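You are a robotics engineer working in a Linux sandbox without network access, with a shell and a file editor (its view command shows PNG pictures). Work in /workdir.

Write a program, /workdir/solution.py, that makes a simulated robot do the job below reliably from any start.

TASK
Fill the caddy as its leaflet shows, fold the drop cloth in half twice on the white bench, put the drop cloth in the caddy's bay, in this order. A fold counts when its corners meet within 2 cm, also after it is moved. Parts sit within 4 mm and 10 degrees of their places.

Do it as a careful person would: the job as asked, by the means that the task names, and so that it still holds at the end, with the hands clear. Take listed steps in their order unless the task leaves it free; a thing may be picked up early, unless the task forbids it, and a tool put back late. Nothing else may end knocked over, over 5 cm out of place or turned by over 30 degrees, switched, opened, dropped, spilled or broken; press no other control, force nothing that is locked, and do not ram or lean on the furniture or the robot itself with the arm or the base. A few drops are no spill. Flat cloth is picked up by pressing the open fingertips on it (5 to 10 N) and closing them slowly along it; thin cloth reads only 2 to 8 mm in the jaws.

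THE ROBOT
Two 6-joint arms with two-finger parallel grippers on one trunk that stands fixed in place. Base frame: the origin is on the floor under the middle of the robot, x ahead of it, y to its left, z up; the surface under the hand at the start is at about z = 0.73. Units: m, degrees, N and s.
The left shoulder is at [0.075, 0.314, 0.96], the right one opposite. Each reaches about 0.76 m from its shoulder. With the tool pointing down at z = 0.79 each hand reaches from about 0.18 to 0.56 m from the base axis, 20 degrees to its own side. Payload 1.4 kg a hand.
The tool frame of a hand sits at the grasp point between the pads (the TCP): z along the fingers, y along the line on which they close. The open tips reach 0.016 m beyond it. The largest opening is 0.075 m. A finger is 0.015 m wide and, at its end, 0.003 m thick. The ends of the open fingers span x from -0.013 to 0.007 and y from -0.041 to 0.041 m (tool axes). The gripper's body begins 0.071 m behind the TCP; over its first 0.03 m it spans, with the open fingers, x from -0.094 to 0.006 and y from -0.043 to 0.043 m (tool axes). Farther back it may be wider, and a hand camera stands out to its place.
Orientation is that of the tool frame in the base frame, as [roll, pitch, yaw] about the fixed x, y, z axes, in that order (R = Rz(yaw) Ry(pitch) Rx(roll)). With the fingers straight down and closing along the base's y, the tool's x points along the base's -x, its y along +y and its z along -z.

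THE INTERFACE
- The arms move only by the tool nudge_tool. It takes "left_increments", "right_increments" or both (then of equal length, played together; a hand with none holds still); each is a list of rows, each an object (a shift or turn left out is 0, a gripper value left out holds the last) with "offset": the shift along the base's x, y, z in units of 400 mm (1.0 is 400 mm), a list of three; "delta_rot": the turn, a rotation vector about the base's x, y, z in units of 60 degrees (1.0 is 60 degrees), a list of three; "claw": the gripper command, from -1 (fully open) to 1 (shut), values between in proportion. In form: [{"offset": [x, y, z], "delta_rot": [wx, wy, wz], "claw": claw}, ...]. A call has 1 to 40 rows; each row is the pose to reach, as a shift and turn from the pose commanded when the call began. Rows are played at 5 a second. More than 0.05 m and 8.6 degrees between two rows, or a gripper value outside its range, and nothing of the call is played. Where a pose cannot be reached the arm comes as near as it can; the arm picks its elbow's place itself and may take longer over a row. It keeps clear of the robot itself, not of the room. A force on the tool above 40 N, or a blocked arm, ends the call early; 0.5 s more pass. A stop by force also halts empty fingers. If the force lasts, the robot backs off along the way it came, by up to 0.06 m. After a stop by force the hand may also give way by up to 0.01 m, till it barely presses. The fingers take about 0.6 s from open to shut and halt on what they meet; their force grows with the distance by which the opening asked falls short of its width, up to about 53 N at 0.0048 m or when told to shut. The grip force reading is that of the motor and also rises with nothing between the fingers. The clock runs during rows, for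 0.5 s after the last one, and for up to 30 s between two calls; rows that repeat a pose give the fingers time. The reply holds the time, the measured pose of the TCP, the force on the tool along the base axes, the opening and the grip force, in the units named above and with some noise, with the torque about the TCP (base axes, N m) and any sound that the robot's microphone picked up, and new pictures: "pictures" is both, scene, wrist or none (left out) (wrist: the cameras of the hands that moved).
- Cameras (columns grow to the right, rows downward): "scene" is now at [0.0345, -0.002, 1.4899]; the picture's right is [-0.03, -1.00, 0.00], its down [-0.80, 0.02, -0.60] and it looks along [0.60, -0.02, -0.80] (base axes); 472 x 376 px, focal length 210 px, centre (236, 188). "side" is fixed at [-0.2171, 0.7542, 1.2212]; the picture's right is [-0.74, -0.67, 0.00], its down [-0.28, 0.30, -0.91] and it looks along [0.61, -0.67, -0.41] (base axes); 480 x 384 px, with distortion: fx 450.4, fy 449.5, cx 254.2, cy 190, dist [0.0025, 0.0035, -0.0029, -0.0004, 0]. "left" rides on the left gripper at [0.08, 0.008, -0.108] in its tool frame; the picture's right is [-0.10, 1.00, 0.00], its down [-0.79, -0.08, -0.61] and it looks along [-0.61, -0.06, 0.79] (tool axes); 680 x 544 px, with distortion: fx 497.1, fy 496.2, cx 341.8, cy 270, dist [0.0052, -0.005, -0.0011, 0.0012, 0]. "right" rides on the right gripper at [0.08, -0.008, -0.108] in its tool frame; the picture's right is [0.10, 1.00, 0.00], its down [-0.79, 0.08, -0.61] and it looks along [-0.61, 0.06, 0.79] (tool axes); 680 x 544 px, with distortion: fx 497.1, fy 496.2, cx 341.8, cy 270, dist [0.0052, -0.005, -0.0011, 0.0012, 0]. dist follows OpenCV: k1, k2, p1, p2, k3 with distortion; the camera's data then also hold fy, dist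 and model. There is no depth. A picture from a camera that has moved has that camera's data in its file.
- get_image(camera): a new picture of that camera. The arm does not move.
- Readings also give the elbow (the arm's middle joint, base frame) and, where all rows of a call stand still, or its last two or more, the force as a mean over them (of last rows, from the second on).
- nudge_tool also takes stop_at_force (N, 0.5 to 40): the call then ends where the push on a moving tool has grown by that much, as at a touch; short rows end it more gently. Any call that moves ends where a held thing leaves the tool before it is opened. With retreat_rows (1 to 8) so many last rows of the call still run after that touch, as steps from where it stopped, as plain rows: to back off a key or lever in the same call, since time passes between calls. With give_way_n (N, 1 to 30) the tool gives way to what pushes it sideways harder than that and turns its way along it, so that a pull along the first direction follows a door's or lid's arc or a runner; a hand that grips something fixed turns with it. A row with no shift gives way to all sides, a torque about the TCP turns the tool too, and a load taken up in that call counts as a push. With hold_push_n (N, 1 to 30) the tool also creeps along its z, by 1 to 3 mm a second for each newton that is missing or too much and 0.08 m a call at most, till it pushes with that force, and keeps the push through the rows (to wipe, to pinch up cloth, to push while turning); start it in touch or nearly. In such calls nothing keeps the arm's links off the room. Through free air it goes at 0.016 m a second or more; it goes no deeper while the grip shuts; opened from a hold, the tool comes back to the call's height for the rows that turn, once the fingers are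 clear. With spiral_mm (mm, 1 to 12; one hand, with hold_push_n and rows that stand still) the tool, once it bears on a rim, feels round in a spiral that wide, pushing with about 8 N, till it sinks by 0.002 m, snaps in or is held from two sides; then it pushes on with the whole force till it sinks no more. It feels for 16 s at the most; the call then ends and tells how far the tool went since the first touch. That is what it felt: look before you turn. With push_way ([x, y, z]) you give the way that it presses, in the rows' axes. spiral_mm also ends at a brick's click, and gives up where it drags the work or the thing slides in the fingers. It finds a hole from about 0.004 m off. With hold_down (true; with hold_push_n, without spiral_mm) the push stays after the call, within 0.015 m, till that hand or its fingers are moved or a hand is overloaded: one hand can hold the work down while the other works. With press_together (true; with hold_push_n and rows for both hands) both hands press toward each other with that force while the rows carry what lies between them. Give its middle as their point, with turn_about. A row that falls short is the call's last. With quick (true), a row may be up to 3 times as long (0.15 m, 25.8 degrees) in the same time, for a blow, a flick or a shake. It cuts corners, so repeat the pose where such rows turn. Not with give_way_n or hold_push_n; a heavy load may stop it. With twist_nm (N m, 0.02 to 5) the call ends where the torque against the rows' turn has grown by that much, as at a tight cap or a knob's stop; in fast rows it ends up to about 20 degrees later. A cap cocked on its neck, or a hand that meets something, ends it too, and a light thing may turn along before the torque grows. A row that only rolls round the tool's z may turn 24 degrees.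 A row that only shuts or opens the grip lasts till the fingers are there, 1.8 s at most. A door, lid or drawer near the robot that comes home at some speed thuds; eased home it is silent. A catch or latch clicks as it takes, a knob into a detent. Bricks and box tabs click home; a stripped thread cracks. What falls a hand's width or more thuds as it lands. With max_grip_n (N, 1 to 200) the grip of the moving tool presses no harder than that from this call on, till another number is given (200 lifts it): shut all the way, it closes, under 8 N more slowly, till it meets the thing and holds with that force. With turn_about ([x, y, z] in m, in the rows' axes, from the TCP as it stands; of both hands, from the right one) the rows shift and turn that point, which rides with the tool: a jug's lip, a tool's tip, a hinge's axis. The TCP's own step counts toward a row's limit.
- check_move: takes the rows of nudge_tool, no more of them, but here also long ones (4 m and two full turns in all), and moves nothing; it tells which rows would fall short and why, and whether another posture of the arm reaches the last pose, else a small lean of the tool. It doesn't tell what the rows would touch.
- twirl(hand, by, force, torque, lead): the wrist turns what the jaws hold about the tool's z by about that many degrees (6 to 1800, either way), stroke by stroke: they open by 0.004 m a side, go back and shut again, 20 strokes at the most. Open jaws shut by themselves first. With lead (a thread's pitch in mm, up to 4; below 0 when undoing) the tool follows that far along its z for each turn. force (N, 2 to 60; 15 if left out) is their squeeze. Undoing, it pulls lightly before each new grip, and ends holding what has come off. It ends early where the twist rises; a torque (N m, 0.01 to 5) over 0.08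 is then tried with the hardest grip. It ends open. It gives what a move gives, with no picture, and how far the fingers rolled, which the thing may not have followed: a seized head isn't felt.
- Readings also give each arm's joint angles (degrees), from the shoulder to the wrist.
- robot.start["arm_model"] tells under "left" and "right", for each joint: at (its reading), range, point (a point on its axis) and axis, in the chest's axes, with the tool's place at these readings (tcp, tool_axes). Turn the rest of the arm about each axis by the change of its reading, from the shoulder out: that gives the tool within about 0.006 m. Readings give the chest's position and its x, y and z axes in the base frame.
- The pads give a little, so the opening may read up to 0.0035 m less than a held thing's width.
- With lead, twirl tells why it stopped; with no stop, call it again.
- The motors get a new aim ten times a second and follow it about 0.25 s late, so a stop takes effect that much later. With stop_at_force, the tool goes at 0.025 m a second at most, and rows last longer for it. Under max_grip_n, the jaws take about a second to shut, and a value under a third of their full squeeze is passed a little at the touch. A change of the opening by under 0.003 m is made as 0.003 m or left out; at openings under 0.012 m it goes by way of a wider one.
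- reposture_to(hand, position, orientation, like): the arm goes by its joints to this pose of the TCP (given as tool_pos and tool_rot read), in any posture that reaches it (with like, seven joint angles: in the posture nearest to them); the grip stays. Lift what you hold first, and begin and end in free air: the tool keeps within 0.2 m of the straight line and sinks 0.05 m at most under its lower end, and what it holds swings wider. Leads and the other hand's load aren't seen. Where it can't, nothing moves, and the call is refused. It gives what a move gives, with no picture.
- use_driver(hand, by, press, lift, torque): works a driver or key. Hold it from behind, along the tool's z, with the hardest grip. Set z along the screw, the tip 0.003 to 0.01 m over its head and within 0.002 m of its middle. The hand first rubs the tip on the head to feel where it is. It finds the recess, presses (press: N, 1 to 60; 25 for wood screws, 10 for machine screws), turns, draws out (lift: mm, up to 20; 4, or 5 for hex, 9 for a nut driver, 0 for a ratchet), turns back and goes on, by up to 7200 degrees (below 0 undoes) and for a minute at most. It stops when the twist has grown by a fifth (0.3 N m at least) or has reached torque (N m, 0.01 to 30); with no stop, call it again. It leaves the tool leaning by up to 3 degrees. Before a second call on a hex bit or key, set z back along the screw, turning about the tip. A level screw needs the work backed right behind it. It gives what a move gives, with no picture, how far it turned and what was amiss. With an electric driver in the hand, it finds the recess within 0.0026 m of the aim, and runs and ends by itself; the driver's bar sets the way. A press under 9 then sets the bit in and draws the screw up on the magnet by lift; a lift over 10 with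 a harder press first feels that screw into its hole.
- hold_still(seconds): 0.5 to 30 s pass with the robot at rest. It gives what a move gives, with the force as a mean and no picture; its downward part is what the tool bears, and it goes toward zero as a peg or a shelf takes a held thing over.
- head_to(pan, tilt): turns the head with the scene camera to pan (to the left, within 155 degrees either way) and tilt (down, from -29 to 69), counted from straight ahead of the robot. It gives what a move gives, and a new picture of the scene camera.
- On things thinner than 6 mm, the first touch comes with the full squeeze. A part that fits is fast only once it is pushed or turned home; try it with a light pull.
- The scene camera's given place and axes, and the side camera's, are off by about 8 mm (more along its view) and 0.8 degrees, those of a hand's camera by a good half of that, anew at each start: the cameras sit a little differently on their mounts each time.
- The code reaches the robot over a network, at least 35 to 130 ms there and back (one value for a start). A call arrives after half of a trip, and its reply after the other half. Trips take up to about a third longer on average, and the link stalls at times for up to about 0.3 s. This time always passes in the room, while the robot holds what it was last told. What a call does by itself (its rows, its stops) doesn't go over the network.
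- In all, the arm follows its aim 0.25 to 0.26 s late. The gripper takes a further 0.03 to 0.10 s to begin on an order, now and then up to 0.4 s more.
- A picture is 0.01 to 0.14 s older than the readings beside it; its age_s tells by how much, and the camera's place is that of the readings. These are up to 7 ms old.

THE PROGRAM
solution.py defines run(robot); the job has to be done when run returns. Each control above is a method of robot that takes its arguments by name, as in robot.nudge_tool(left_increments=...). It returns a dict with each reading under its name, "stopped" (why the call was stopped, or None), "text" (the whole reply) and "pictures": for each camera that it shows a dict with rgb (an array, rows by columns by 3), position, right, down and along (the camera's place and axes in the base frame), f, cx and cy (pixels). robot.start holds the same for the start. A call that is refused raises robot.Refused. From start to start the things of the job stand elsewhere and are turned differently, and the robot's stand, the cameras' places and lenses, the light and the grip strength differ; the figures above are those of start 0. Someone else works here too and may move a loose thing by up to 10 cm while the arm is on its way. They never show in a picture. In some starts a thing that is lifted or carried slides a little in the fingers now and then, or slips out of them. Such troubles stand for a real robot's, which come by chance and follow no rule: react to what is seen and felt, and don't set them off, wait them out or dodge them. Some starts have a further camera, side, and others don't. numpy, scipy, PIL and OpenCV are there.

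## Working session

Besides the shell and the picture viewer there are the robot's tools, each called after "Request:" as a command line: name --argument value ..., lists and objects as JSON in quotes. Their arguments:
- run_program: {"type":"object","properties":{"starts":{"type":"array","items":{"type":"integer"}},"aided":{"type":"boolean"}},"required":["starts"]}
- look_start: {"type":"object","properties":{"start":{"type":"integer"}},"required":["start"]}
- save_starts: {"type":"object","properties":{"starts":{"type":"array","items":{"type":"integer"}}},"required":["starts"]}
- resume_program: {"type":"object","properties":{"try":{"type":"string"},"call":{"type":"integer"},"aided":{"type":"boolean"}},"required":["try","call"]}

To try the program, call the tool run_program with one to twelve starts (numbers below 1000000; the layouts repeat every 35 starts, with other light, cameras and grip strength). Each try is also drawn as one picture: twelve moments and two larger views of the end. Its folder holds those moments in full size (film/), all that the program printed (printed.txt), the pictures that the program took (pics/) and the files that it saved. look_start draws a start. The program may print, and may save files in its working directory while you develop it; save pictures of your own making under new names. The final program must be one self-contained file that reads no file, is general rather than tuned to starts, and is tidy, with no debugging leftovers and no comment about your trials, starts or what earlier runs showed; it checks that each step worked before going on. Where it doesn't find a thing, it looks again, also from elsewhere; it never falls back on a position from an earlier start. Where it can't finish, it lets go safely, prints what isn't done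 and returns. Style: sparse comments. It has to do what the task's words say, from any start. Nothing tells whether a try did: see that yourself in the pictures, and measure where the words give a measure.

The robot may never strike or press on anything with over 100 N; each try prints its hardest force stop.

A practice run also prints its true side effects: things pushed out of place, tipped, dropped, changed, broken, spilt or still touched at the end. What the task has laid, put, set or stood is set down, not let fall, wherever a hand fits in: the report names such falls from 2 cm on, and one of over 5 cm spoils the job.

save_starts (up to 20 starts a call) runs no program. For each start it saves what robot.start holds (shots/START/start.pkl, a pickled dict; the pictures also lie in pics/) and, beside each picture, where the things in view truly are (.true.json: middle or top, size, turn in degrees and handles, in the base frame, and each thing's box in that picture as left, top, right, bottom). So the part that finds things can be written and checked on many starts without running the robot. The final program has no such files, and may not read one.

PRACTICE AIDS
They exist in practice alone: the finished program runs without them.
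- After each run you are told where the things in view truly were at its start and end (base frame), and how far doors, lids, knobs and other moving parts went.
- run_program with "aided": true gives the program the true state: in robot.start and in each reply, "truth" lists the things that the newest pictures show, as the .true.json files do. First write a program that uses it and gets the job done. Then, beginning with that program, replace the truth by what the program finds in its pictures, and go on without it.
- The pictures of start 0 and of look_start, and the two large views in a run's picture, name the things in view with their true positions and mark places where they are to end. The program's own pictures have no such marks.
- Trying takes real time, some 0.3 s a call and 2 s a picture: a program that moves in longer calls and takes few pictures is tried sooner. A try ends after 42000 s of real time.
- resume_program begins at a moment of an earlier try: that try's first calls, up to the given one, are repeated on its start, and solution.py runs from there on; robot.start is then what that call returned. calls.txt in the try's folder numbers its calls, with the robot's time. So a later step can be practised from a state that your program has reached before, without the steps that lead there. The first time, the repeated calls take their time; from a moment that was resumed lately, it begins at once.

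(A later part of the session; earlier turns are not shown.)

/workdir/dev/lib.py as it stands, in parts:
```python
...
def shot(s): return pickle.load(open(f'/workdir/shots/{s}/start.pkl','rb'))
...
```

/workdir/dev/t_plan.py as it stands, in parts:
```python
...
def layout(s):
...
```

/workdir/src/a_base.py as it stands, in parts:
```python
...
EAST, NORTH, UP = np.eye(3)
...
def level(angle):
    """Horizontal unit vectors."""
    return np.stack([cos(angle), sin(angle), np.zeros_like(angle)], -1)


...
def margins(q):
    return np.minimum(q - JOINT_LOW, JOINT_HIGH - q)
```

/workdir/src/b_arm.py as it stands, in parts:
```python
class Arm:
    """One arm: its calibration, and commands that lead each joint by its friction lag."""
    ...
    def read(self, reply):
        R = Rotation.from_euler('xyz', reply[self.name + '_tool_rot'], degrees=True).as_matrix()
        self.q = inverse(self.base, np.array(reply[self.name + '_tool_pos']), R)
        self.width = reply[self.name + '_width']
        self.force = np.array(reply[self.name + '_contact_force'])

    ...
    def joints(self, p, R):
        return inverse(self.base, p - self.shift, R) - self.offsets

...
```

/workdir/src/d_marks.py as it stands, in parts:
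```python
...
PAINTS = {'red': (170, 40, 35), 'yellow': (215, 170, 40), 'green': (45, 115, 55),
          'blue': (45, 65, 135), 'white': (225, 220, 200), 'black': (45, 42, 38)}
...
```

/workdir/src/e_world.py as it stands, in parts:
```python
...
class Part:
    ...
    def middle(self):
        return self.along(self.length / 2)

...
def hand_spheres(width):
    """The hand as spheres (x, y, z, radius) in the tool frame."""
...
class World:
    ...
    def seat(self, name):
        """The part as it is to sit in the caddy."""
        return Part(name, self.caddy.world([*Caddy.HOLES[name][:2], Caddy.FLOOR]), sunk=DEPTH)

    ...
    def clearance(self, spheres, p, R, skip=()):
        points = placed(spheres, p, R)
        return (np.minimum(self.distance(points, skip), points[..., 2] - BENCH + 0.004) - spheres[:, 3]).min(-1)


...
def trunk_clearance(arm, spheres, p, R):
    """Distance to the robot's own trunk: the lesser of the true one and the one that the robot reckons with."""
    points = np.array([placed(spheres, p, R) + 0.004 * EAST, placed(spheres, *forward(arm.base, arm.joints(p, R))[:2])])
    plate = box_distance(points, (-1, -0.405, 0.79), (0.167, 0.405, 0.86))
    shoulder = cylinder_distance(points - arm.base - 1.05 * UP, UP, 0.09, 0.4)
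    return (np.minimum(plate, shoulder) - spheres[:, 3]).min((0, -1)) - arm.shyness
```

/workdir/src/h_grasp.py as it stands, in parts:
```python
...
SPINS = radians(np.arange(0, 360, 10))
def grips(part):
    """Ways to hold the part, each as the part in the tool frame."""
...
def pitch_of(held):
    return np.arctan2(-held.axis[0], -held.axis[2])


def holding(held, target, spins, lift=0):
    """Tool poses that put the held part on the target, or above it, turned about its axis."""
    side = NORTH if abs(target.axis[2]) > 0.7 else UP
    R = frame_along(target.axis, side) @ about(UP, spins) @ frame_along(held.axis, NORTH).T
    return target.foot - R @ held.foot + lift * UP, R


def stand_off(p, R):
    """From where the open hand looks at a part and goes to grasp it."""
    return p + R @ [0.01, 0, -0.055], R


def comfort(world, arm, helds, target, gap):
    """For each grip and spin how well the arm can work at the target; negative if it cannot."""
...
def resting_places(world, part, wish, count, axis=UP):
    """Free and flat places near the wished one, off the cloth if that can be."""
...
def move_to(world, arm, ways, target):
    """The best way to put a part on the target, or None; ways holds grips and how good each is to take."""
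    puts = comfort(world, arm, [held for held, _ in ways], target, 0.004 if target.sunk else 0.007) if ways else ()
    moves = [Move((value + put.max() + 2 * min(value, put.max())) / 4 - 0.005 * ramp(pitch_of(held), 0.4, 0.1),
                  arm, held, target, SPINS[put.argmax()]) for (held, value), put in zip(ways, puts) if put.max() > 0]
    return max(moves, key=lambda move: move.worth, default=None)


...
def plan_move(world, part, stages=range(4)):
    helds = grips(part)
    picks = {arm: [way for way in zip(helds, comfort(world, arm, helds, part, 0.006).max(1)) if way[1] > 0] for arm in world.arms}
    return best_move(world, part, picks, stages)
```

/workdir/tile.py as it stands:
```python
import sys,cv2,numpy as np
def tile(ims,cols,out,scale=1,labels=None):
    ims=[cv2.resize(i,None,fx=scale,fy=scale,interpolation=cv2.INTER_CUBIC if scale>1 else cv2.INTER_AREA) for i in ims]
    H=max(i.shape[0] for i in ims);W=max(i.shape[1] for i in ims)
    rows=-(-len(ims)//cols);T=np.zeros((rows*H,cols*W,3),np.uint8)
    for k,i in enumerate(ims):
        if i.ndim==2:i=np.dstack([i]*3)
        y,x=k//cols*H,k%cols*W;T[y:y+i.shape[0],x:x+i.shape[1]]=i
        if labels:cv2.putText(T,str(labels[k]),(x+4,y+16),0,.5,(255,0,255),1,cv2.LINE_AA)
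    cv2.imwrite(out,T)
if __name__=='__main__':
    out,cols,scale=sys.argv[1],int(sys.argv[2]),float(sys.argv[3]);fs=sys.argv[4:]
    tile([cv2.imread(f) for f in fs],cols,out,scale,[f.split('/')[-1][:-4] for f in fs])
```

```bash
cd /workdir; cat src/i_fill.py src/p_cloth.py; cat dev/rec.py dev/y1.py dev/y2.py dev/dry2.py dev/fake.py dev/t_plan.py
```

```text
# --------------------------------------------------------- filling the caddy

SURE = 0.16
LIFT = np.eye(6)[1]
PROBES = np.array([(0, 0), (0, 0), (0, 0), (-1, 0), (1, 0), (0, 1), (0, -1), (-2, 0), (2, 0)]) * 0.0013


class Filler(Worker):
    """Brings pots and brushes to the caddy."""

    def glance(self, arm):
        return Tints(self.picture(arm), self.world)

    def notice(self, name, pictures, centre, reach, least=SURE):
        """Look for the part round centre and remember where it is."""
        parts = self.world.parts
        found = [settle(parts[name], pictures)] if name in parts else []
        if not found or found[0].score < 1.5 * SURE:
            found += find_part(name, pictures, self.world, centre, reach)
        found = [part for part in found if all(other.distance(part.middle) > 0 for other in parts.values() if other.name != name)]
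        best = max(found, key=lambda part: part.score, default=None)
        log('   notice', name, best and f'{best.middle} {best.axis.round(2)} {best.score:.2f} {best.rival:.2f}')  #D
        if best is None or best.score < least:
            return False
        parts[name] = best.levelled()
        return True

    def search(self, name):
        """Look for a part from above, first where it was last seen and then all over the bench."""
        world = self.world
        x = world.sheet.place[0]
        last = world.parts[name].middle if name in world.parts else np.array([x - 0.2, world.board.place[1], BENCH])
        spots = [np.array([x + dx, y, BENCH]) for dx in (-0.19, 0, 0.15) for y in (-0.55, -0.35, -0.15, 0.05, 0.25, 0.45)]
        for spot in [last] + sorted(spots, key=lambda spot: norm(spot - last)):
            arm = self.left if spot[1] > 0 else self.right
            pose = self.viewpoint(arm, spot, 0.32, 0, 0, lowest=0.88)
            if pose:
                self.travel({arm: pose}, openings={arm: OPEN}, rest=1, pictures='wrist')
                if self.notice(name, [self.glance(arm)], spot, 0.2):
                    return
        raise Trouble(f'{Part(name, last)} was not found')

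    def roomy_opening(self, part, p, R):
        """The widest opening with which the fingers get to and from a grasp."""
        points = np.linspace(p, stand_off(p, R)[0], 4)
        for gap in (0.011, 0.009, 0.007, 0.005):
            if self.world.clearance(hand_spheres(2 * (part.radius + gap)), points, R, (part.name,)).min() > 0.004:
                break
        return 2 * (part.radius + gap)

    def take(self, arm, held):
        """Pick the part up. Gives how it lies in the hand, or None if it has to be planned anew."""
        world, name = self.world, held.name
        part = world.parts[name]
        spin = SPINS[comfort(world, arm, [held], part, 0.006).argmax()]
        p, R = holding(held, part, spin)
        self.travel({arm: stand_off(p, R)}, openings={arm: self.roomy_opening(part, p, R)}, rest=1, pictures='wrist')
        note(self, 'hover', arm)  #D
        if not self.notice(name, [self.glance(arm)], part.middle, 0.12):
            self.search(name)
            return None
        seen = world.parts[name]
        if norm(seen.middle - part.middle) > 0.012 or seen.axis @ part.axis < 0.97:
            return None
        p, R = holding(held, seen, spin)
        arrived = self.move({arm: arm.line([((p + stand_off(p, R)[0]) / 2, R), (p, R)])}, 0.3)
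        if arrived and norm(arm.pose()[0] - p) > 0.003:
            arrived = self.reach({arm: (p, R)}, 0.003, 2, 0.2)
        log('   grasp miss', (1000 * (p - arm.pose()[0]) @ R).round(1), arrived)  #D
        if not arrived and norm(arm.pose()[0] - p) > 0.005:
            arm.shyness += 0.008
            self.move({arm: arm.line([stand_off(p, R)])}, 0.3)
            return None
        self.grip({arm: 0}, max_grip_n=28 if part.is_pot else 36)
        note(self, 'gripped', arm)  #D
        p, R = arm.pose()
        if abs(arm.width - 2 * part.radius + 0.0015) > 0.004:
            self.let_go(arm, seen)
            return None
        guess = seen.seen_from(p, R)
        guess.foot[1] = guess.axis[1] = guess.sunk = 0
        self.move({arm: arm.line([(p + (0.022 + part.sunk) * UP, R)])}, 0.25, rest=1, pictures='wrist')
        note(self, 'lifted', arm)  #D
        return self.inspect(arm, guess)[0]

    def inspect(self, arm, held):
        """How the part lies in the hand now, and the picture that shows it."""
        if arm.width < 1.4 * held.radius:
            raise Dropped
        picture = self.glance(arm)
        seen, score = find_held(held, picture)
        log('   held', (1000 * seen.foot).round(1), '%.1f' % np.degrees(pitch_of(seen)), 'moved', (1000 * (seen.foot - held.foot)).round(1), '%.2f' % score)  #D
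        return seen if score > 0.12 else held, picture.view

    def let_go(self, arm, part):
        self.ease(arm)
        p, R = arm.pose()
        self.grip({arm: self.roomy_opening(part, p, R)}, 3)
        log('   opening moved', (1000 * (arm.pose()[0] - p)).round(1))  #D
        self.move({arm: arm.line([stand_off(p, R)])}, 0.3, rest=1, pictures='wrist')
        note(self, 'left', arm)  #D

    def poise(self, arm, held, p, R, height):
        """Go to where the shoulder alone would lower the hand by that height to the pose."""
        q = arm.joints(p, R)
        lever = norm((p + R @ held.foot - arm.base - arm.shift)[:2]) - SHOULDER[0]
        return self.move({arm: arm.line([arm.pose(q - LIFT * height / lever)])}, 0.25, rest=1, pictures='wrist')

    def set_down(self, arm, held, target, spin):
        self.travel({arm: holding(held, target, spin, 0.025)}, held, rest=1, pictures='wrist')
        note(self, 'above', arm)  #D
        held = self.inspect(arm, held)[0]
        p, R = holding(held, target, spin)
        self.poise(arm, held, p, R, 0.011)
        for _ in range(4):
            before = arm.q[1]
            step = max(arm.pose()[0][2] - p[2], 0) / -arm.jacobian(target.foot)[2, 1] + 0.015
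            self.inch(arm, step * LIFT, free=False)
            log('   down', (1000 * (arm.pose()[0] - p)).round(1), 'short %.2f' % np.degrees(before + step - arm.q[1]), np.degrees(held.moved(*arm.pose()).axis[:2]).round(1))  #D
            if before + step - arm.q[1] > 0.008:
                break
        self.world.parts[held.name] = target
        self.let_go(arm, target)
        self.notice(held.name, [self.glance(arm)], target.middle, 0.1)

    def enter(self, arm, held, seat, spin):
        """Bring the part's foot into its hole: the wrist aims, the shoulder lowers. Gives the grip and seat, or None."""
        bias, misses, aimings = np.zeros(3), 0, 0
        self.poise(arm, held, *holding(held, seat, spin, DEPTH), 0.007)
        while misses < len(PROBES):
            held, view = self.inspect(arm, held)
            seat = find_seat(held.name, view, self.world, held) or seat
            part = held.moved(*arm.pose())
            ahead = unit((part.foot - view.p) * [1, 1, 0])
            wanted = seat.along(DEPTH - 0.0007) + PROBES[misses] @ [ahead, np.cross(UP, ahead)]
            J, steps = arm.jacobian(part.foot), np.zeros(6)
            steps[[1, 3, 4]] = np.linalg.solve(J[:, [1, 3, 4]], wanted - part.foot - bias)
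            tilt = norm(np.cross(held.moved(*arm.pose(arm.q + steps)).axis, UP))
            height, lever = -steps[1] * J[2, 1], -J[2, 1]
            errors = np.abs(steps) * norm(J, axis=0) * (1 - LIFT)
            log('   aim h %.1f' % (1000 * height), 'wrist', (1000 * steps * norm(J, axis=0))[3:5].round(1), 'tilt %.1f' % np.degrees(tilt), 'lag', np.degrees(arm.lag[[1, 3, 4]]).round(2).tolist())  #D
            aimings += 1
            if aimings > 9:
                misses, aimings = misses + 1, 0
            elif height < 0.0015:
                self.inch(arm, (height - 0.006) / lever * LIFT, free=False, pictures='wrist')
            elif tilt > 0.045 + 0.005 * aimings:
                self.poise(arm, held, *holding(held, seat, spin, DEPTH), 0.007)
            elif errors.max() > 0.0006 + 0.0001 * aimings or height > 0.014:
                steps[1] = (height > 0.012) * (height - 0.007) / lever
                self.inch(arm, steps * (errors > 0.0005) + steps * LIFT, pictures='wrist')
            else:
                self.inch(arm, (steps[1] + 0.016 + 0.001 / lever) * LIFT, free=False, pictures='wrist')
                view = self.picture(arm)
                seat = find_seat(held.name, view, self.world, held) or seat
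                foot = held.moved(*arm.pose()).foot
                off = foot + bias - seat.along(DEPTH)
                log('TRY', held.name, misses, aimings, 'r %.2f' % lever, 'aimed', (1000 * steps * norm(J, axis=0))[3:5].round(1), 'at', (1000 * np.array([off @ ahead, off @ np.cross(UP, ahead), off[2]])).round(1), 'IN' if off[2] < -0.0022 else 'OUT', 'lag2 %.2f' % np.degrees(arm.aim[1] - arm.q[1] - arm.lag[1].sum()))  #D
                if off[2] < -0.0022 and self.push_home(arm, held, seat, spin):
                    return held, seat
                if abs(off[2]) < 0.004:
                    bias -= 0.6 * (foot - view.p) * (off[2] + 0.0005) / (foot - view.p)[2]
                misses, aimings = misses + 1, 0
                self.inch(arm, (min(off[2], 0) - 0.006) / lever * LIFT, free=False, pictures='wrist')
        return None

    def push_home(self, arm, held, seat, spin):
        """Lower the part to the bottom of its hole; False if it sticks, and then it is drawn out again."""
        p, R = holding(held, seat, spin)
        for lift, least in ((0.008, 0.014), (-0.003, 0.009), (-0.007, 0.009)):
            self.move({arm: arm.line([(p + lift * UP, R)])}, 0.15, free=False)
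            left = held.moved(*arm.pose()).foot[2] - seat.foot[2]
            log('   push', '%.1f' % (1000 * left), (1000 * (arm.pose()[0] - p)).round(1))  #D
            if left < 0.003:
                break
            if left > least + 0.002:
                self.move({arm: arm.line([(p + (DEPTH + 0.004) * UP, R)])}, 0.2, free=False)
                return False
        return True

    def insert(self, arm, held, spin):
        """Seat the part. Gives how it lies in the hand if that has to be planned anew."""
        world, name = self.world, held.name
        planned = world.seat(name)
        self.travel({arm: holding(held, planned, spin, DEPTH + 0.03)}, held, rest=1, pictures='wrist')
        note(self, 'over', arm)  #D
        seen, view = self.inspect(arm, held)
        seat = find_seat(name, view, world, seen)
        log('   seat', seat and (1000 * (seat.foot - planned.foot)).round(1))  #D
        if seat is None:
            self.refind_caddy()
        if seat is None or norm(seat.foot - planned.foot) > 0.02 or seen.axis @ held.axis < 0.98:
            return seen
        result = self.enter(arm, seen, seat, spin)
        if result is None:
            raise Trouble(f'{held} does not go into its hole')
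        seat = world.parts[name] = result[1]
        self.let_go(arm, seat)
        if self.notice(name, [self.glance(arm)], seat.middle, 0.1, 0.1):
            part = world.parts[name]
            log('SEATED', name, (1000 * (part.middle - seat.middle)).round(1), part.axis, 't %.0f' % self.reply['time'])  #D
            if norm(part.middle - seat.middle) < 0.006 and part.axis[2] > 0.99:
                world.done.add(name)
        return None

    def refind_caddy(self):
        view = View(self.call('head_to', pan=-35, tilt=55)['pictures']['scene'])
        caddy, share = find_landmark(self.world.caddy, view, radians(np.arange(-42, 43, 6)))
        if share > 0.3:
            self.world.caddy.place = caddy.place
            self.world.parts.update({name: self.world.seat(name) for name in self.world.done})

    def deliver(self, arm, held, target):
        """Put the held part on the target, or else on the next best one; at worst back where it was."""
        world = self.world
        source = world.parts[held.name]
        for _ in range(4):
            move = move_to(world, arm, [(held, 1)], world.seat(held.name) if target.sunk else target)
            move = move or best_move(world, source, {arm: [(held, 1)]})
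            if move is None or not move.target.sunk:
                break
            held = self.insert(arm, held, move.spin)
            if held is None:
                return
        if move is None or move.target.sunk:
            move = best_move(world, source, {arm: [(held, 1)]}, (1, 2, 3))
        if move is None:
            raise Trouble(f'there is no place for {held}')
        self.set_down(arm, held, move.target, move.spin)

    def advance(self, name):
        """Bring the part one move nearer to its seat. False if no hand gets at it."""
        world = self.world
        if name not in world.parts:
            self.search(name)
        move = plan_move(world, world.parts[name])
        if move is None:
            log('NOPLAN', name)  #D
            return False
        log('MOVE', name, move.arm.name, 'pitch %.0f' % np.degrees(pitch_of(move.held)), 'worth %.3f' % move.worth, move.target.foot, 't %.0f' % self.reply['time'])  #D
        try:
            held = self.take(move.arm, move.held)
            if held:
                self.deliver(move.arm, held, move.target)
        except Dropped:
            log('DROPPED', name)  #D
            world.parts[name] = Part(name, at_height(move.arm.pose()[0], BENCH))
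            self.search(name)
        return True

    def fill(self, views):
        world = self.world
        pictures = [Tints(view, world) for view in views if view.arm is self.left]
        for name in sorted(PAINTS, key='white'.__eq__):
            self.notice(name, pictures, world.board.frame[0], 0.28, 0.11)
        for group in (list(PAINTS), [0, 1, 2]):
            for name in group * 3:
                for _ in range(7):
                    if name in world.done or not self.advance(name):
                        break
            missing = [str(Part(name, UP)) for name in group if name not in world.done]
            if missing:
                raise Trouble(f'not in the caddy: {", ".join(missing)}')


# ------------------------------------------------------------------- cloth

def attitude(heading, lean, towards=None):
    """A hand's heading, and the level vector by which its fingers lean."""
    return np.r_[heading, lean * level(heading if towards is None else towards)[:2]]


def attitude_of(R):
    lean = np.arccos(-R[2, 2]) * unit(R[:2, 2])
    return np.r_[bearing(-turn([-lean[1], lean[0], 0]) @ R[:, 0]), lean]


def tip_pose(tips, attitudes):
    """Tool poses whose fingertips rest on these points."""
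    heading, x, y = np.moveaxis(attitudes, -1, 0)
    R = turn(np.stack([y, -x, 0 * x], -1)) @ hand_frame(heading, 0)
    return tips - R @ [0.001, 0, 0.0145] + UP * 0.0055 * np.abs(R[..., 2, :1]), R


def fit_attitudes(world, tips, wishes, weights, width, rolls=None):
    """Hand attitudes along the ways of the fingertips, as near to the wishes as reach and room allow.

    With rolls, the closing lines keep these slopes. Gives the poses and the worst shortfall in metres.
< truncated lines 291-293 >
...(width)
    spheres = spheres[spheres[:, 2] < -0.01]

    def shortfalls(attitudes):
        poses = {arm: tip_pose(tips[arm], a) for arm, a in zip(arms, attitudes)}
        postures = {arm: arm.joints(*pose) for arm, pose in poses.items()}
        lacks = [0.025 - arms_gap(postures, width)] if len(arms) > 1 else []
        for arm, (p, R) in poses.items():
            lacks += [*(0.1 * (0.16 - margins(postures[arm]))).T, 0.016 - trunk_clearance(arm, p, R, width),
                      0.018 - world.clearance(spheres, p, R)]
        return np.maximum(lacks, 0), poses

    def residuals(x):
        attitudes = wish + (x - 10).reshape(wish.shape)
        lacks, poses = shortfalls(attitudes)
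        slopes = [30 * (poses[arm][1][:, 2, 1] - roll) for arm, roll in (rolls or {}).items()]
        bends = 2 * np.diff(attitudes - wish, axis=1, prepend=(attitudes - wish)[:, :1])
        return np.vstack([150 * lacks, *slopes, *((attitudes - wish) * weights).mT, *bends.mT]).T.ravel()

    x = np.full(wish.size, 10.0)
    count = wish.shape[1]
    near = np.eye(count) + np.eye(count, k=-1)
    pattern = np.tile(np.kron(near, np.ones((len(residuals(x)) // count, 3))), len(arms))
    x = least_squares(residuals, x, jac_sparsity=pattern, bounds=(8.9, 11.1), diff_step=1e-3, max_nfev=40, ftol=1e-3).x
    lacks, poses = shortfalls(wish + (x - 10).reshape(wish.shape))
    return poses, lacks.max()


# ---- development harness (not part of the final program)
import os, pickle, time, traceback
np.set_printoptions(precision=4, suppress=True, linewidth=170)
START = int(os.getcwd().split('start')[-1]) if 'start' in os.getcwd() else -1
_LOG = None; LIMIT = 1e9
def log(*a):
    global _LOG
    if _LOG is None: _LOG = open('log.txt', 'w') if START >= 0 else __import__('sys').stdout
    print(*a, file=_LOG, flush=True)
class Recorder:
    def __init__(s, robot):
        s._r = robot; s.start = robot.start; s.Refused = robot.Refused; s.n = 0
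        s.f = open('calls.pkl', 'wb'); s._dump('start', {}, robot.start); s.truth = {}; s._truth(robot.start)
    def _truth(s, r):
        t = r.get('truth') or []
        if isinstance(t, dict): t = t.get('things', [])
        if t: s.fresh = t
        for x in t: s.truth[x['name']] = x
    def _dump(s, name, k, r):
        r = dict(r)
        if r.get('pictures'): r['pictures'] = {c: {**p, 'rgb': cv2.imencode('.png', np.asarray(p['rgb']), [cv2.IMWRITE_PNG_COMPRESSION, 1])[1]} for c, p in r['pictures'].items()}
        pickle.dump((name, k, r), s.f); s.f.flush()
    def __getattr__(s, name):
        def call(**k):
            r = getattr(s._r, name)(**k); s.n += 1; s._dump(name, k, r); s._truth(r)
            if r.get('time', 0) > LIMIT: raise TimeoutError
            return r
        return call
def state_of(w):
    return dict(arms=[{k: v for k, v in a.__dict__.items()} for a in w.arms], marks=[m.place for m in (w.world.caddy, w.world.board, w.world.sheet)],
                parts={k: (p.foot, p.axis) for k, p in w.world.parts.items()}, done=w.world.done)
def dump_state(w, name='state'):
    pickle.dump(state_of(w), open(f'{name}.pkl', 'wb')); log('state', name, 'after call', w.robot.n)
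def load_state(cls, robot, path):
    d = pickle.load(open(path, 'rb')); w = cls.__new__(cls); w.robot = robot; w.reply = robot.start; w.sightings = []
    w.left, w.right = w.arms = Arm.__new__(Arm), Arm.__new__(Arm)
    for a, s in zip(w.arms, d['arms']): a.__dict__.update(s)
    w.world = World(*(k(p) for k, p in zip((Caddy, Board, Sheet), d['marks'])))
    w.world.parts = {k: Part(k, *v) for k, v in d['parts'].items()}; w.world.done = d['done']
    return w
def corners_now(w, cams=('scene', 'side')):
    for c in cams:
        try: w.robot.get_image(camera=c)
        except Exception: pass
    t = w.robot.truth.get('drop cloth', {}); return np.array(t.get('own_corners', np.zeros((4, 3)))), t.get('top_z'), t.get('lies_open')
def note(w, tag, *arms):
    for a in arms or w.arms:
        p, R = a.pose(); log(w.robot.n, tag, a.name, 'p', p, 'pitch %.1f' % np.degrees(np.arccos(-R[2, 2])), 'F', a.force, 'w %.4f g %.1f' % (a.width, w.reply[a.name + '_grip_force']), 'stop', w.reply['stopped'])
STIFF = np.array([80, 80, 80, 10, 10, 10.])
def push_aim(a, F):
    p, R, o, ax = forward(a.base, a.q + a.offsets); tau = np.cross(ax, p + R[:, 2] * .014 - o) @ F
    return a.q + a.lag[:, 0] + tau / STIFF + a.lag[:, 1] * np.clip(tau / STIFF / a.lag[:, 1], -1, 1)
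def fresh_state(cls, robot):
    w = load_state(cls, robot, f'/workdir/states/s{START}.pkl')
    for a in w.arms:
        a.read(robot.start); a.forget_aim(); a.opening = OPEN; a.lag[:, 1] = radians([0.25, 1.1, 0.8, 0.6, 0.7, 0.7])
    if type(robot).__name__ == 'Fake': robot.arms = {a.name: a for a in w.arms}
    return w
def probe(w):
    a = w.left; out = []
    def ok(p, R):
        p0, R0 = forward(a.base, a.aim)[:2]
        rows = [{'offset': ((x - p0) / .4).tolist(), 'delta_rot': (turn_of(R @ R0.T) * 3 / pi).tolist()} for x in (np.array([.3, p[1], max(p[2], .8)]), p)]
        t = w.robot._r.check_move(left_increments=rows)['text']; return not ('row 2' in t or 'row 1, 2' in t), t
    for z in (.75, .775):
        for head, pitch in ((0, -30), (0, -40), (0, -50), (0, -60), (40, -40), (40, -55), (70, -45)):
            lo, hi, why = .1, .26, ''
            for k in range(6):
                m = (lo + hi) / 2; good, t = ok(np.array([m, .31, z]), hand_frame(radians(head), radians(pitch)))
                if good: hi = m
                else: lo, why = m, t
            log('PR', z, head, pitch, round(hi, 3), why[35:110])
def run(robot):
    w = Filler(Recorder(robot)); t0 = time.time()
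    try:
        w.world = w.overview(); w.world.arms = w.arms
        if START == 1: probe(w)
        views = w.survey(); dump_state(w); w.fill(views); w.park(*w.arms)
    except Exception: log(traceback.format_exc()); print('ERR')
    log('real %.0f' % (time.time() - t0), 'sim', w.reply['time'], 'done', w.world.done); print(len(w.world.done))
LIMIT = 260
def true_parts(w, robot):
    for t in robot.truth.values():
        c = t['name'].split()[0]
        if 'pot' in t['name']:
            ax = UP if t['tilt'] < 30 else level(radians(t['yaw'] - 90))
            w.world.parts[c] = Part(c, np.array(t['centre']) - .022 * ax, ax)
    for i in range(3): w.world.parts[i] = w.world.brush_at_home(i)
class Trial(Filler):
    def insert(self, arm, held, spin, lean0):
        seat = self.world.seat(held.name); r = held.radius
        self.travel({arm: leaning(held, seat, spin, lean0, .022)}, held, rest=1, pictures='wrist')
        held, seat, off = self.sight_seat(arm, held, seat)
        rng = np.random.default_rng(START)
        R0 = holding(held, seat, spin)[1]; h = unit(np.cross(R0[:, 1], UP)); v = np.cross(UP, h)
        def pose(tilt, shift, height):
            R = turn(np.cross(UP, tilt[0] * h + tilt[1] * v)) @ holding(held, seat, spin)[1]
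            return seat.along(DEPTH + height) + shift[0] * h + shift[1] * v - R @ held.foot, R
        def play(keys, rows, **k):
            t = np.r_[0, np.cumsum(rows)]; K = np.stack([np.interp(np.arange(1, t[-1] + 2), t, c) for c in np.transpose(keys)], 1)
            return self.send({arm: arm.lead([arm.joints(*pose(x[:2], x[2:4], x[4])) for x in K])}, pictures='wrist', **k)
        methods = ['+', '-', '0', '+', '-', 'o', '+', '-', '0', '+', '-', 'o', '+', '+' if lean0 > 0 else '-']
        for i, m in enumerate(methods):
            last = i == len(methods) - 1
            size = 0 if last else rng.choice([0, .001, .002]) if m == '0' else rng.choice([.0015, .0025, .0035, .0045]); a = rng.integers(8) * pi / 4
            du, dv = size * cos(a), size * sin(a); s = -1 if m == '-' else 1; L = LEAN if held.is_pot else radians(13)
            if m in '+-':
                keys = [(-s * L, 0, s * .003, 0, r * L + .004), (-s * L, 0, s * .003, 0, 0), (-s * L, 0, -s * .003, 0, -.004), (0, 0, -s * .001, 0, -.008)]; rows = [3, 4, 6]
            elif m == '0':
                keys = [(0, 0, 0, 0, .004), (0, 0, 0, 0, -.007)]; rows = [5]
            else:
                keys = [(-.12, 0, 0, 0, r * .12 + .004)] + [(-.12 * cos(b), .12 * sin(b), 0, 0, -.003 - .0003 * b) for b in np.arange(9) * pi / 4] + [(0, 0, 0, 0, -.008)]; rows = [3] + [2] * 8 + [4]
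            keys = np.array(keys) + [0, 0, du, dv, 0]
            if min(arm.slack(*pose(x[:2], x[2:4], x[4])) for x in keys) < 0 or min(self.world.clearance(hand_spheres(2 * r), *pose(x[:2], x[2:4], x[4]), (held.name,)) for x in keys) < .001:
                log('TRIAL', m, 'skipped'); continue
            p, R = arm.pose(); x = keys[0]
            self.move({arm: arm.line([(p + max(0, .008 - off[2]) * UP, R), pose(x[:2], x[2:4], x[4] + .006), pose(x[:2], x[2:4], x[4])])}, .3, rest=1, pictures='wrist')
            held.sunk = 0; held, seat, off = self.sight_seat(arm, held, seat); before = held.foot
            err = np.array([off @ h, off @ v, off[2]]) - x[2:]
            play(keys, rows); note(self, 'entered', arm)
            held.sunk = .006; held, seat, off = self.sight_seat(arm, held, seat)
            log('TRIAL', m, 'err %.1f %.1f' % (1000 * du, 1000 * dv), 'ready miss', (1000 * err).round(1), '=> at', (1000 * np.array([off @ h, off @ v, off[2]])).round(1), 'IN' if off[2] < -.003 else 'OUT', 'tilt %.1f' % np.degrees(np.arccos(held.moved(*arm.pose()).axis[2])), 'slid', (1000 * (held.foot - before)).round(1))
        if off[2] < -.003:
            self.move({arm: arm.line([pose([0, 0], [0, 0], -DEPTH - .004)])}, .15, free=False, rest=1, pictures='wrist'); note(self, 'home', arm)
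            held.sunk = DEPTH; held, seat, off = self.sight_seat(arm, held, seat)
            self.let_go(arm, seat, .004)
            fit = fit_part(seat, [self.picture(arm)], (0.003, 0.002, 0.001), [0.05, 0.05, 0.05, 0.003, 0.003, 0.005])
            log('   SEATED', (1000 * (fit.foot - seat.foot)).round(1), fit.axis, round(fit.quality, 2))
        self.world.done.add(held.name)
        return True
WHICH = {0: 0, 2: 1, 4: 1, 9: 2, 13: 0, 1: 'green', 3: 'blue', 5: 'blue', 6: 'black', 7: 'red', 12: 'green', 16: 'white'}
def run(robot):
    global GRIP
    GRIP = 35 if START in (3, 5, 7, 2, 13) else 20
    robot = robot if type(robot).__name__ == 'Fake' else Recorder(robot); t0 = time.time()
    w = fresh_state(Trial, robot); w.world.arms = w.arms
    try:
        true_parts(w, robot)
        w.move({arm: arm.arc(w.parking(arm)) for arm in w.arms})
        for k in range(5):
            if w.world.done or not w.advance(WHICH[START]): break
    except Exception: log(traceback.format_exc()); print('ERR')
    log('real %.0f' % (time.time() - t0), 'sim', w.reply['time'], 'done', w.world.done)
LIMIT = 200
# dry run of a fill driver with an ideal robot and blind vision: dry2.py driver start...
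exec(open('/workdir/dev/lib.py').read());exec(open('/workdir/dev/fake.py').read());exec(open('/workdir/dev/rec.py').read());exec(open(f'/workdir/dev/{sys.argv[1]}.py').read())
Arm.learn=lambda *a:None
def log(*a):
    if os.environ.get('V') or str(a[0])[:4] in ('MOVE','TRIA','Trac','real'):print(*a)
def note(*a):pass
Fake.floor=lambda *a:0
def pic(self,arm):
    v=copy(V0);v.arm=arm;v.q=arm.q;v.play=np.zeros(6);v.width=arm.width;v.place();return v
V0=saved(3)[1][0];Worker.picture=pic
fs,fh,fp=find_seat,find_held,find_part
def find_seat(n,v,W,h):return W.seat(n),1
def find_held(held,p):return copy(held),1
Filler.notice=lambda *a:True
Filler.glance=lambda self,arm:type('T',(),{'view':self.picture(arm)})
adv=Filler.advance;cur=[0]
def advance(self,n):
    cur[0]=n
    for a in self.arms:a.lag[:]=[0,1e-5]
    return adv(self,n)
Filler.advance=advance;g=Fake.nudge_tool
def nudge(self,**k):
    r=g(self,**k)
    for h in ('left','right'):
        if r[h+'_width']<.004:r[h+'_width']=.028 if cur[0] in PAINTS else .013
    return r
Fake.nudge_tool=nudge
for START in map(int,sys.argv[2:]):
    print('--',START);run(Fake(START))
# ideal robot for dry runs of a driver: exec after lib.py
class Fake:
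    class Refused(Exception): pass
    def __init__(s, start):
        s.start = shot(start); s.r = {k: v for k, v in s.start.items()}; s.t = 0; s.n = 0
        s.pose = {h: (np.array(s.r[h + '_tool_pos']), Rotation.from_euler('xyz', s.r[h + '_tool_rot'], degrees=True).as_matrix()) for h in ('left', 'right')}
        s.truth = {t['name']: t for t in truth(start)}; s.fresh = truth(start)
    def floor(s, h, p, R):
        a = getattr(s, 'arms', {}).get(h)
        if a is None: return 0
        p, R = a.pose(inverse(a.base, p, R)); return BENCH + .001 - (p + R @ [0, 0, .0145])[2]
    def nudge_tool(s, **k):
        for h in ('left', 'right'):
            rows = k.get(h + '_increments')
            if rows:
                p, R = s.pose[h]; r = rows[-1]; s.pose[h] = p, R = p + .4 * np.array(r['offset']), turn(np.array(r['delta_rot']) * pi / 3) @ R
                s.r[h + '_tool_pos'] = p + UP * max(0, s.floor(h, p, R)); s.r[h + '_tool_rot'] = Rotation.from_matrix(R).as_euler('xyz', degrees=True); s.r[h + '_width'] = max(.003, (1 - r['claw']) / 2 * OPEN); n = len(rows)
        s.t += n * .2 + .6; s.n += 1
        return {**s.r, 'time': s.t, 'stopped': None, 'text': ''}
    def __getattr__(s, name):
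        if name.startswith('_'): raise AttributeError(name)
        return lambda **k: {**s.r, 'time': s.t, 'stopped': None, 'text': ''}
exec(open('/workdir/dev/lib.py').read())
def layout(s):
    T={}
    for f in glob.glob(f'/workdir/shots/{s}/pics/*.true.json'):
        for t in json.load(open(f))['things']:T[t['name']]=t
    oc=np.array(T['drop cloth']['own_corners']);c=T['paint caddy'];b=T['brown project board']
    W=World(Caddy([*c['centre'][:2],radians(c['yaw'])]),Board([*b['centre'][:2],radians(b['yaw'])]),Sheet([*oc.mean(0)[:2],bearing(oc[3]+oc[2]-oc[0]-oc[1])]))
    for c in PAINTS:
        t=T.get(c+' paint pot',dict(centre=[.173,.31,.752],tilt=0,yaw=0));ax=UP if t['tilt']<30 else level(radians(t['yaw']-90))*FLIP
        W.parts[c]=Part(c,np.array(t['centre'])-.022*ax,ax)
    return W
FLIP=int(os.environ.get('FLIP',1))
if __name__=='__main__':
  for s in map(int,sys.argv[1:]):
    W=layout(s);st=shot(s);arms=[Arm(h,st) for h in ('left','right')];W.arms=arms;o=[];t0=time.time()
    for group in (list(PAINTS),[0,1,2]):
        todo=list(group);stuck=0
        while todo and stuck<len(todo):
            n=todo.pop(0);txt=''
            for k in range(4):
                m=plan_move(W,W.parts[n])
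                if m is None:txt+='X';break
                t=m.target;stage=not t.sunk;txt+='%s%d%s '%(m.arm.name[0],round(np.degrees(pitch_of(m.held))),'.%02d'%(1000*m.worth) if t.sunk else 'L' if not t.upright else 'C' if W.regions(t.foot)[1] else 'b');W.parts[n]=t
                if stage==0:break
            o.append(f'{str(n)[:3]} {txt}'.strip())
            if m is None or stage:todo.append(n);stuck+=1
            else:stuck=0
        if todo:o.append('FAIL')
    print(s,'%.0fs'%(time.time()-t0),'|'.join(o),flush=True)
```

```bash
cd /workdir; cat dev/lib.py; cat > /tmp/np.py <<'E'
__name__='x'
exec(open('/workdir/dev/t_plan.py').read())
for s,n in ((1,'white'),(2,'red')):
    W=layout(s);st=shot(s);arms=[Arm(h,st) for h in ('left','right')];W.arms=arms
    for k,p in W.parts.items():print(s,k,p.middle.round(3),p.axis.round(2))
    print('board',W.board.place,'sheet',W.sheet.place)
    part=W.parts[n]
    for o in PAINTS:
        if o!=n:W.parts[o]=W.seat(o)
    helds=grips(part);arm=arms[0]
    p,R=(np.array(a) for a in zip(*(holding(h,part,SPINS) for h in helds)))
    away=stand_off(p,R)[0];st=np.array([p,p+.022*UP,away,(p+away)/2]);q=arm.joints(st,R)
    stretch=1/np.maximum(sin(np.minimum(q[...,2].min(0)+1.33,pi/2)),.1);sp=hand_spheres(2*(part.radius+.006))
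    mg=margins(q).min(-1);cl=np.array([W.clearance(sp,a,R,(n,)) for a in st]);tr=np.array([trunk_clearance(arm,sp,a,R) for a in st])
    sc=np.minimum(np.minimum(.1*(mg[0]-.04),cl[0]-.002),tr[0]-.003);sc[R[...,2,2]>-.3]=-1
    for i in np.argsort(-sc.ravel())[:8]:
        i=np.unravel_index(i,sc.shape);print('pitch %.0f'%np.degrees(pitch_of(helds[i[0]])),'Rzz %.2f'%R[i][2,2],'mg',mg[:,i[0],i[1]].round(2),'cl',(1000*cl[:,i[0],i[1]]).round(0),'tr',(1000*tr[:,i[0],i[1]]).round(0),'stretch %.1f'%stretch[i])
E
OMP_NUM_THREADS=1 python /tmp/np.py
```

```text
import sys,glob,pickle,json,os,time
sys.path[:0]=['/workdir']
from tile import tile
for _f in sorted(glob.glob('/workdir/src/*.py')): exec(compile(open(_f).read(),_f,'exec'))
np.set_printoptions(precision=4,suppress=True,linewidth=170)
def bgr(a): return np.ascontiguousarray(np.clip(a,0,255).astype(np.uint8)[...,::-1])
def shot(s): return pickle.load(open(f'/workdir/shots/{s}/start.pkl','rb'))
def truth(s): return json.load(open(f'/workdir/shots/{s%35}/pics/000_scene.true.json'))['things']
def dots(v,uv,col=(255,0,255),r=1,k=1):
    for u in np.reshape(uv,(-1,2)):
        if np.abs(u).max()<5000: cv2.circle(v,(int(((u[0]+.5)*k-.5)*16),int(((u[1]+.5)*k-.5)*16)),int(16*r),col,-1,cv2.LINE_AA,4)
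def rect(view,o,ex,ey,nx,ny):
    i,j=np.meshgrid(np.arange(nx),np.arange(ny))
    v,s=view.sample(view.project(np.asarray(o)+i[...,None]*np.asarray(ex)+j[...,None]*np.asarray(ey)));return v,s
def calls(run,pics=True):
    d=glob.glob(f'/workdir/runs/{run}')[0];out=[]
    with open(d+'/calls.pkl','rb') as f:
        while True:
            try:out.append(pickle.load(f))
            except (EOFError,pickle.UnpicklingError):break
    return out
def decode(r):
    r=dict(r)
    if r.get('pictures'):r['pictures']={c:{**p,'rgb':cv2.imdecode(p['rgb'],1)} for c,p in r['pictures'].items()}
    return r
class EndOfLog(BaseException):pass
class Replay:
    class Refused(Exception):pass
    def __init__(s,run):s.c=calls(run);s.start=decode(s.c[0][2]);s.n=0;s.truth={};s._truth(s.start)
    def _truth(s,r):
        t=r.get('truth') or []
        if isinstance(t,dict):t=t.get('things',[])
        if t:s.fresh=t
        for x in t:s.truth[x['name']]=x
    def __getattr__(s,name):
        if name.startswith('_'):raise AttributeError(name)
        def call(**k):
            s.n+=1
            if s.n>=len(s.c) or s.c[s.n][0]!=name:raise EndOfLog(f'{s.n} wanted {name}')
            s._truth(s.c[s.n][2]);return decode(s.c[s.n][2])
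        return call
def log(*a):print(*a)
def true_marks(s):
    T={t['name']:t for t in truth(s)};oc=np.array(T['drop cloth']['own_corners']);c=T['paint caddy'];b=T['brown project board']
    return Caddy([*c['centre'][:2],radians(c['yaw'])]),Board([*b['centre'][:2],radians(b['yaw'])]),Sheet([*oc.mean(0)[:2],bearing(oc[3]+oc[2]-oc[0]-oc[1])])
def gauge(world,s):
    "p,R taking true coordinates to the program's"
    A=np.array([m.frame[0] for m in true_marks(s)[:2]]);B=np.array([world.caddy.frame[0],world.board.frame[0]])
    R=about(UP,bearing(B[1]-B[0])-bearing(A[1]-A[0]));return B[1]-R@A[1],R
def surveyed(run):
    w=Worker(Replay(run));w.world=w.overview();views=w.survey();return w,views
def saved(s):
    "world, views, true parts of a stored survey"
    d=pickle.load(open(f'/workdir/v/sv{s}.pkl','rb'));views=[]
    for e in d['views']:
        v=View.__new__(View);v.__dict__.update(e);v.image=v.image.astype(np.float32);v.blurs={};v.name=v.arm;views.append(v)
    p,R=d['gauge'];T={}
    for t in d['truth']:
        if 'pot' in t['name']:T[t['name'].split()[0]]=(R@np.array(t['centre'])+p,t['tilt'],t['yaw'])
    return World(*(k(p) for k,p in zip((Caddy,Board,Sheet),d['marks']))),views,T
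def crop_part(P,f,size=200,what=None):
    v=P.view;uv=v.project(f.middle);r=(f.length*.55+.012)*497/norm(v.p-f.middle);M=np.array([[2*r/size,0,uv[0]-r],[0,2*r/size,uv[1]-r]])
    src=bgr(v.image) if what is None else bgr(np.repeat(what[...,None],3,2)*255)
    im=cv2.warpAffine(src,M,(size,size),flags=cv2.WARP_INVERSE_MAP|cv2.INTER_CUBIC)
    pts,_,fa=(POT if f.is_pot else BRUSH).contour(f.foot[None],f.axis[None],v.p);dots(im,(v.project(pts[0][fa[0]])-uv+r)*size/2/r,r=.8);return im
def arms_of(run):
    d=pickle.load(open(glob.glob(f'/workdir/runs/{run}')[0]+'/state.pkl','rb'));arms={}
    for s in d['arms']:
        a=Arm.__new__(Arm);a.__dict__.update(s);arms[a.name]=a
    w=World(*(k(p) for k,p in zip((Caddy,Board,Sheet),d['marks'])));w.arms=tuple(arms.values());return arms,w
def view_of(c,n,arms,cam=None):
    r=decode(c[n][2]);cam=cam or next(iter(r['pictures']));a=arms[cam];a.read(r);return View(r['pictures'][cam],a).hide_gripper()
def arms_from(s):
    d=pickle.load(open(f'/workdir/states/s{s}.pkl','rb'));arms={}
    for x in d['arms']:
        a=Arm.__new__(Arm);a.__dict__.update(x);arms[a.name]=a
    w=World(*(k(p) for k,p in zip((Caddy,Board,Sheet),d['marks'])));w.arms=tuple(arms.values());return arms,w
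1 0 [0.475 0.297 0.791] [0. 0. 1.]
1 1 [0.475 0.245 0.791] [0. 0. 1.]
1 2 [0.475 0.193 0.791] [0. 0. 1.]
1 red [0.282 0.275 0.764] [0. 0. 1.]
1 yellow [0.55  0.272 0.745] [ 1.   -0.05  0.  ]
1 green [0.23  0.196 0.764] [0. 0. 1.]
1 blue [0.359 0.35  0.752] [0. 0. 1.]
1 white [0.173 0.31  0.752] [0. 0. 1.]
1 black [0.302 0.342 0.752] [0. 0. 1.]
board [ 0.37    0.245  -1.5708] sheet [ 0.3945 -0.0205  0.    ]
pitch -45 Rzz -0.71 mg [0.58 0.52 0.36 0.47] cl [12. 34. 58. 35.] tr [14.  1. 24.  9.] stretch 1.0
pitch -45 Rzz -0.71 mg [0.56 0.49 0.33 0.44] cl [18. 40. 64. 41.] tr [13. -1. 26. 10.] stretch 1.0
pitch -40 Rzz -0.77 mg [0.63 0.56 0.4  0.51] cl [26. 47. 69. 47.] tr [11. -1. 22.  9.] stretch 1.0
pitch -45 Rzz -0.71 mg [0.58 0.52 0.36 0.47] cl [12. 34. 58. 35.] tr [11. -2. 19.  6.] stretch 1.0
pitch -45 Rzz -0.71 mg [0.59 0.53 0.36 0.48] cl [12. 34. 58. 35.] tr [11. -2. 19.  6.] stretch 1.0
pitch -50 Rzz -0.64 mg [0.48 0.42 0.26 0.37] cl [ 9. 31. 52. 30.] tr [13. -1. 30. 12.] stretch 1.0
pitch -50 Rzz -0.64 mg [0.49 0.43 0.27 0.38] cl [ 9. 31. 52. 30.] tr [10. -5. 26.  8.] stretch 1.0
pitch -50 Rzz -0.64 mg [0.48 0.42 0.26 0.37] cl [ 9. 31. 52. 30.] tr [10. -5. 26.  8.] stretch 1.0
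2 0 [0.558 0.351 0.791] [0. 0. 1.]
2 1 [0.563 0.299 0.791] [0. 0. 1.]
2 2 [0.569 0.247 0.791] [0. 0. 1.]
2 red [0.638 0.333 0.745] [1.   0.09 0.  ]
2 yellow [0.51  0.31  0.764] [0. 0. 1.]
2 green [0.354 0.388 0.745] [ 0.12 -0.99  0.  ]
2 blue [0.295 0.261 0.752] [0. 0. 1.]
2 white [0.542 0.205 0.752] [0. 0. 1.]
2 black [0.552 0.422 0.752] [0. 0. 1.]
board [ 0.459   0.288  -1.4661] sheet [ 0.4445  0.0295 -0.    ]
pitch 113 Rzz -0.92 mg [0.34 0.3  0.67 0.54] cl [10. 17. 13. 18.] tr [329. 329. 299. 314.] stretch 2.7
pitch 120 Rzz -0.87 mg [0.75 0.74 1.02 0.9 ] cl [10. 18. -1.  3.] tr [320. 320. 284. 302.] stretch 1.4
pitch 120 Rzz -0.87 mg [0.61 0.59 0.92 0.78] cl [ 7. 13.  8. 12.] tr [333. 333. 297. 315.] stretch 1.6
pitch 128 Rzz -0.79 mg [0.9  0.89 1.19 1.06] cl [ 7. 14. -4. -1.] tr [327. 327. 285. 306.] stretch 1.2
pitch 120 Rzz -0.85 mg [0.73 0.71 1.   0.88] cl [ 6. 14.  3. -2.] tr [321. 321. 285. 303.] stretch 1.4
pitch 120 Rzz -0.85 mg [0.76 0.74 1.02 0.9 ] cl [ 6. 15.  3. -1.] tr [319. 319. 282. 300.] stretch 1.4
pitch 128 Rzz -0.79 mg [0.98 0.98 1.24 1.13] cl [  5.   8.  -3. -10.] tr [317. 316. 275. 296.] stretch 1.2
pitch 113 Rzz -0.92 mg [0.3  0.27 0.66 0.52] cl [ 5. 14. 13. 17.] tr [331. 331. 301. 316.] stretch 3.0
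```

```bash
cd /workdir; cat > /tmp/np2.py <<'E'
__name__='x'
exec(open('/workdir/dev/t_plan.py').read())
s,n=2,'red'
W=layout(s);st=shot(s);arms=[Arm(h,st) for h in ('left','right')];W.arms=arms
part=W.parts[n]
for o in PAINTS:
    if o!=n:W.parts[o]=W.seat(o)
helds=grips(part);arm=arms[0]
ways=[w for w in zip(helds,comfort(W,arm,helds,part,.006).max(1)) if w[1]>0]
print([(round(np.degrees(pitch_of(h))),h.foot.round(3),round(v,3)) for h,v in ways])
for way in (0,.8,-.8,1.6,2.4,3.14):
    for place in resting_places(W,part,arm.base+.3*level(-.7),1,level(way)):
        m=move_to(W,arm,ways,place);t=plan_move(W,place,range(3))
        print(way,place.middle,m and m.worth,t and (t.worth,t.arm.name,t.target.foot,np.degrees(pitch_of(t.held))))
E
OMP_NUM_THREADS=1 python /tmp/np2.py
```

```text
[(120, array([ 0.029,  0.   , -0.011]), np.float64(0.024))]
0 [0.277  0.2192 0.745 ] None (np.float64(0.019066789788869623), 'left', array([0.33 , 0.   , 0.731]), np.float64(52.50000000000001))
0.8 [0.277  0.2192 0.745 ] None (np.float64(0.019510036316617553), 'left', array([0.33 , 0.   , 0.731]), np.float64(52.50000000000001))
-0.8 [0.277  0.2192 0.745 ] None (np.float64(0.02153290459437686), 'left', array([0.33 , 0.   , 0.731]), np.float64(52.50000000000001))
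1.6 [0.277  0.2192 0.745 ] None (np.float64(0.022275457068878173), 'left', array([0.33 , 0.   , 0.731]), np.float64(52.50000000000001))
2.4 [0.277  0.2192 0.745 ] None None
3.14 [0.277  0.2192 0.745 ] None None
```

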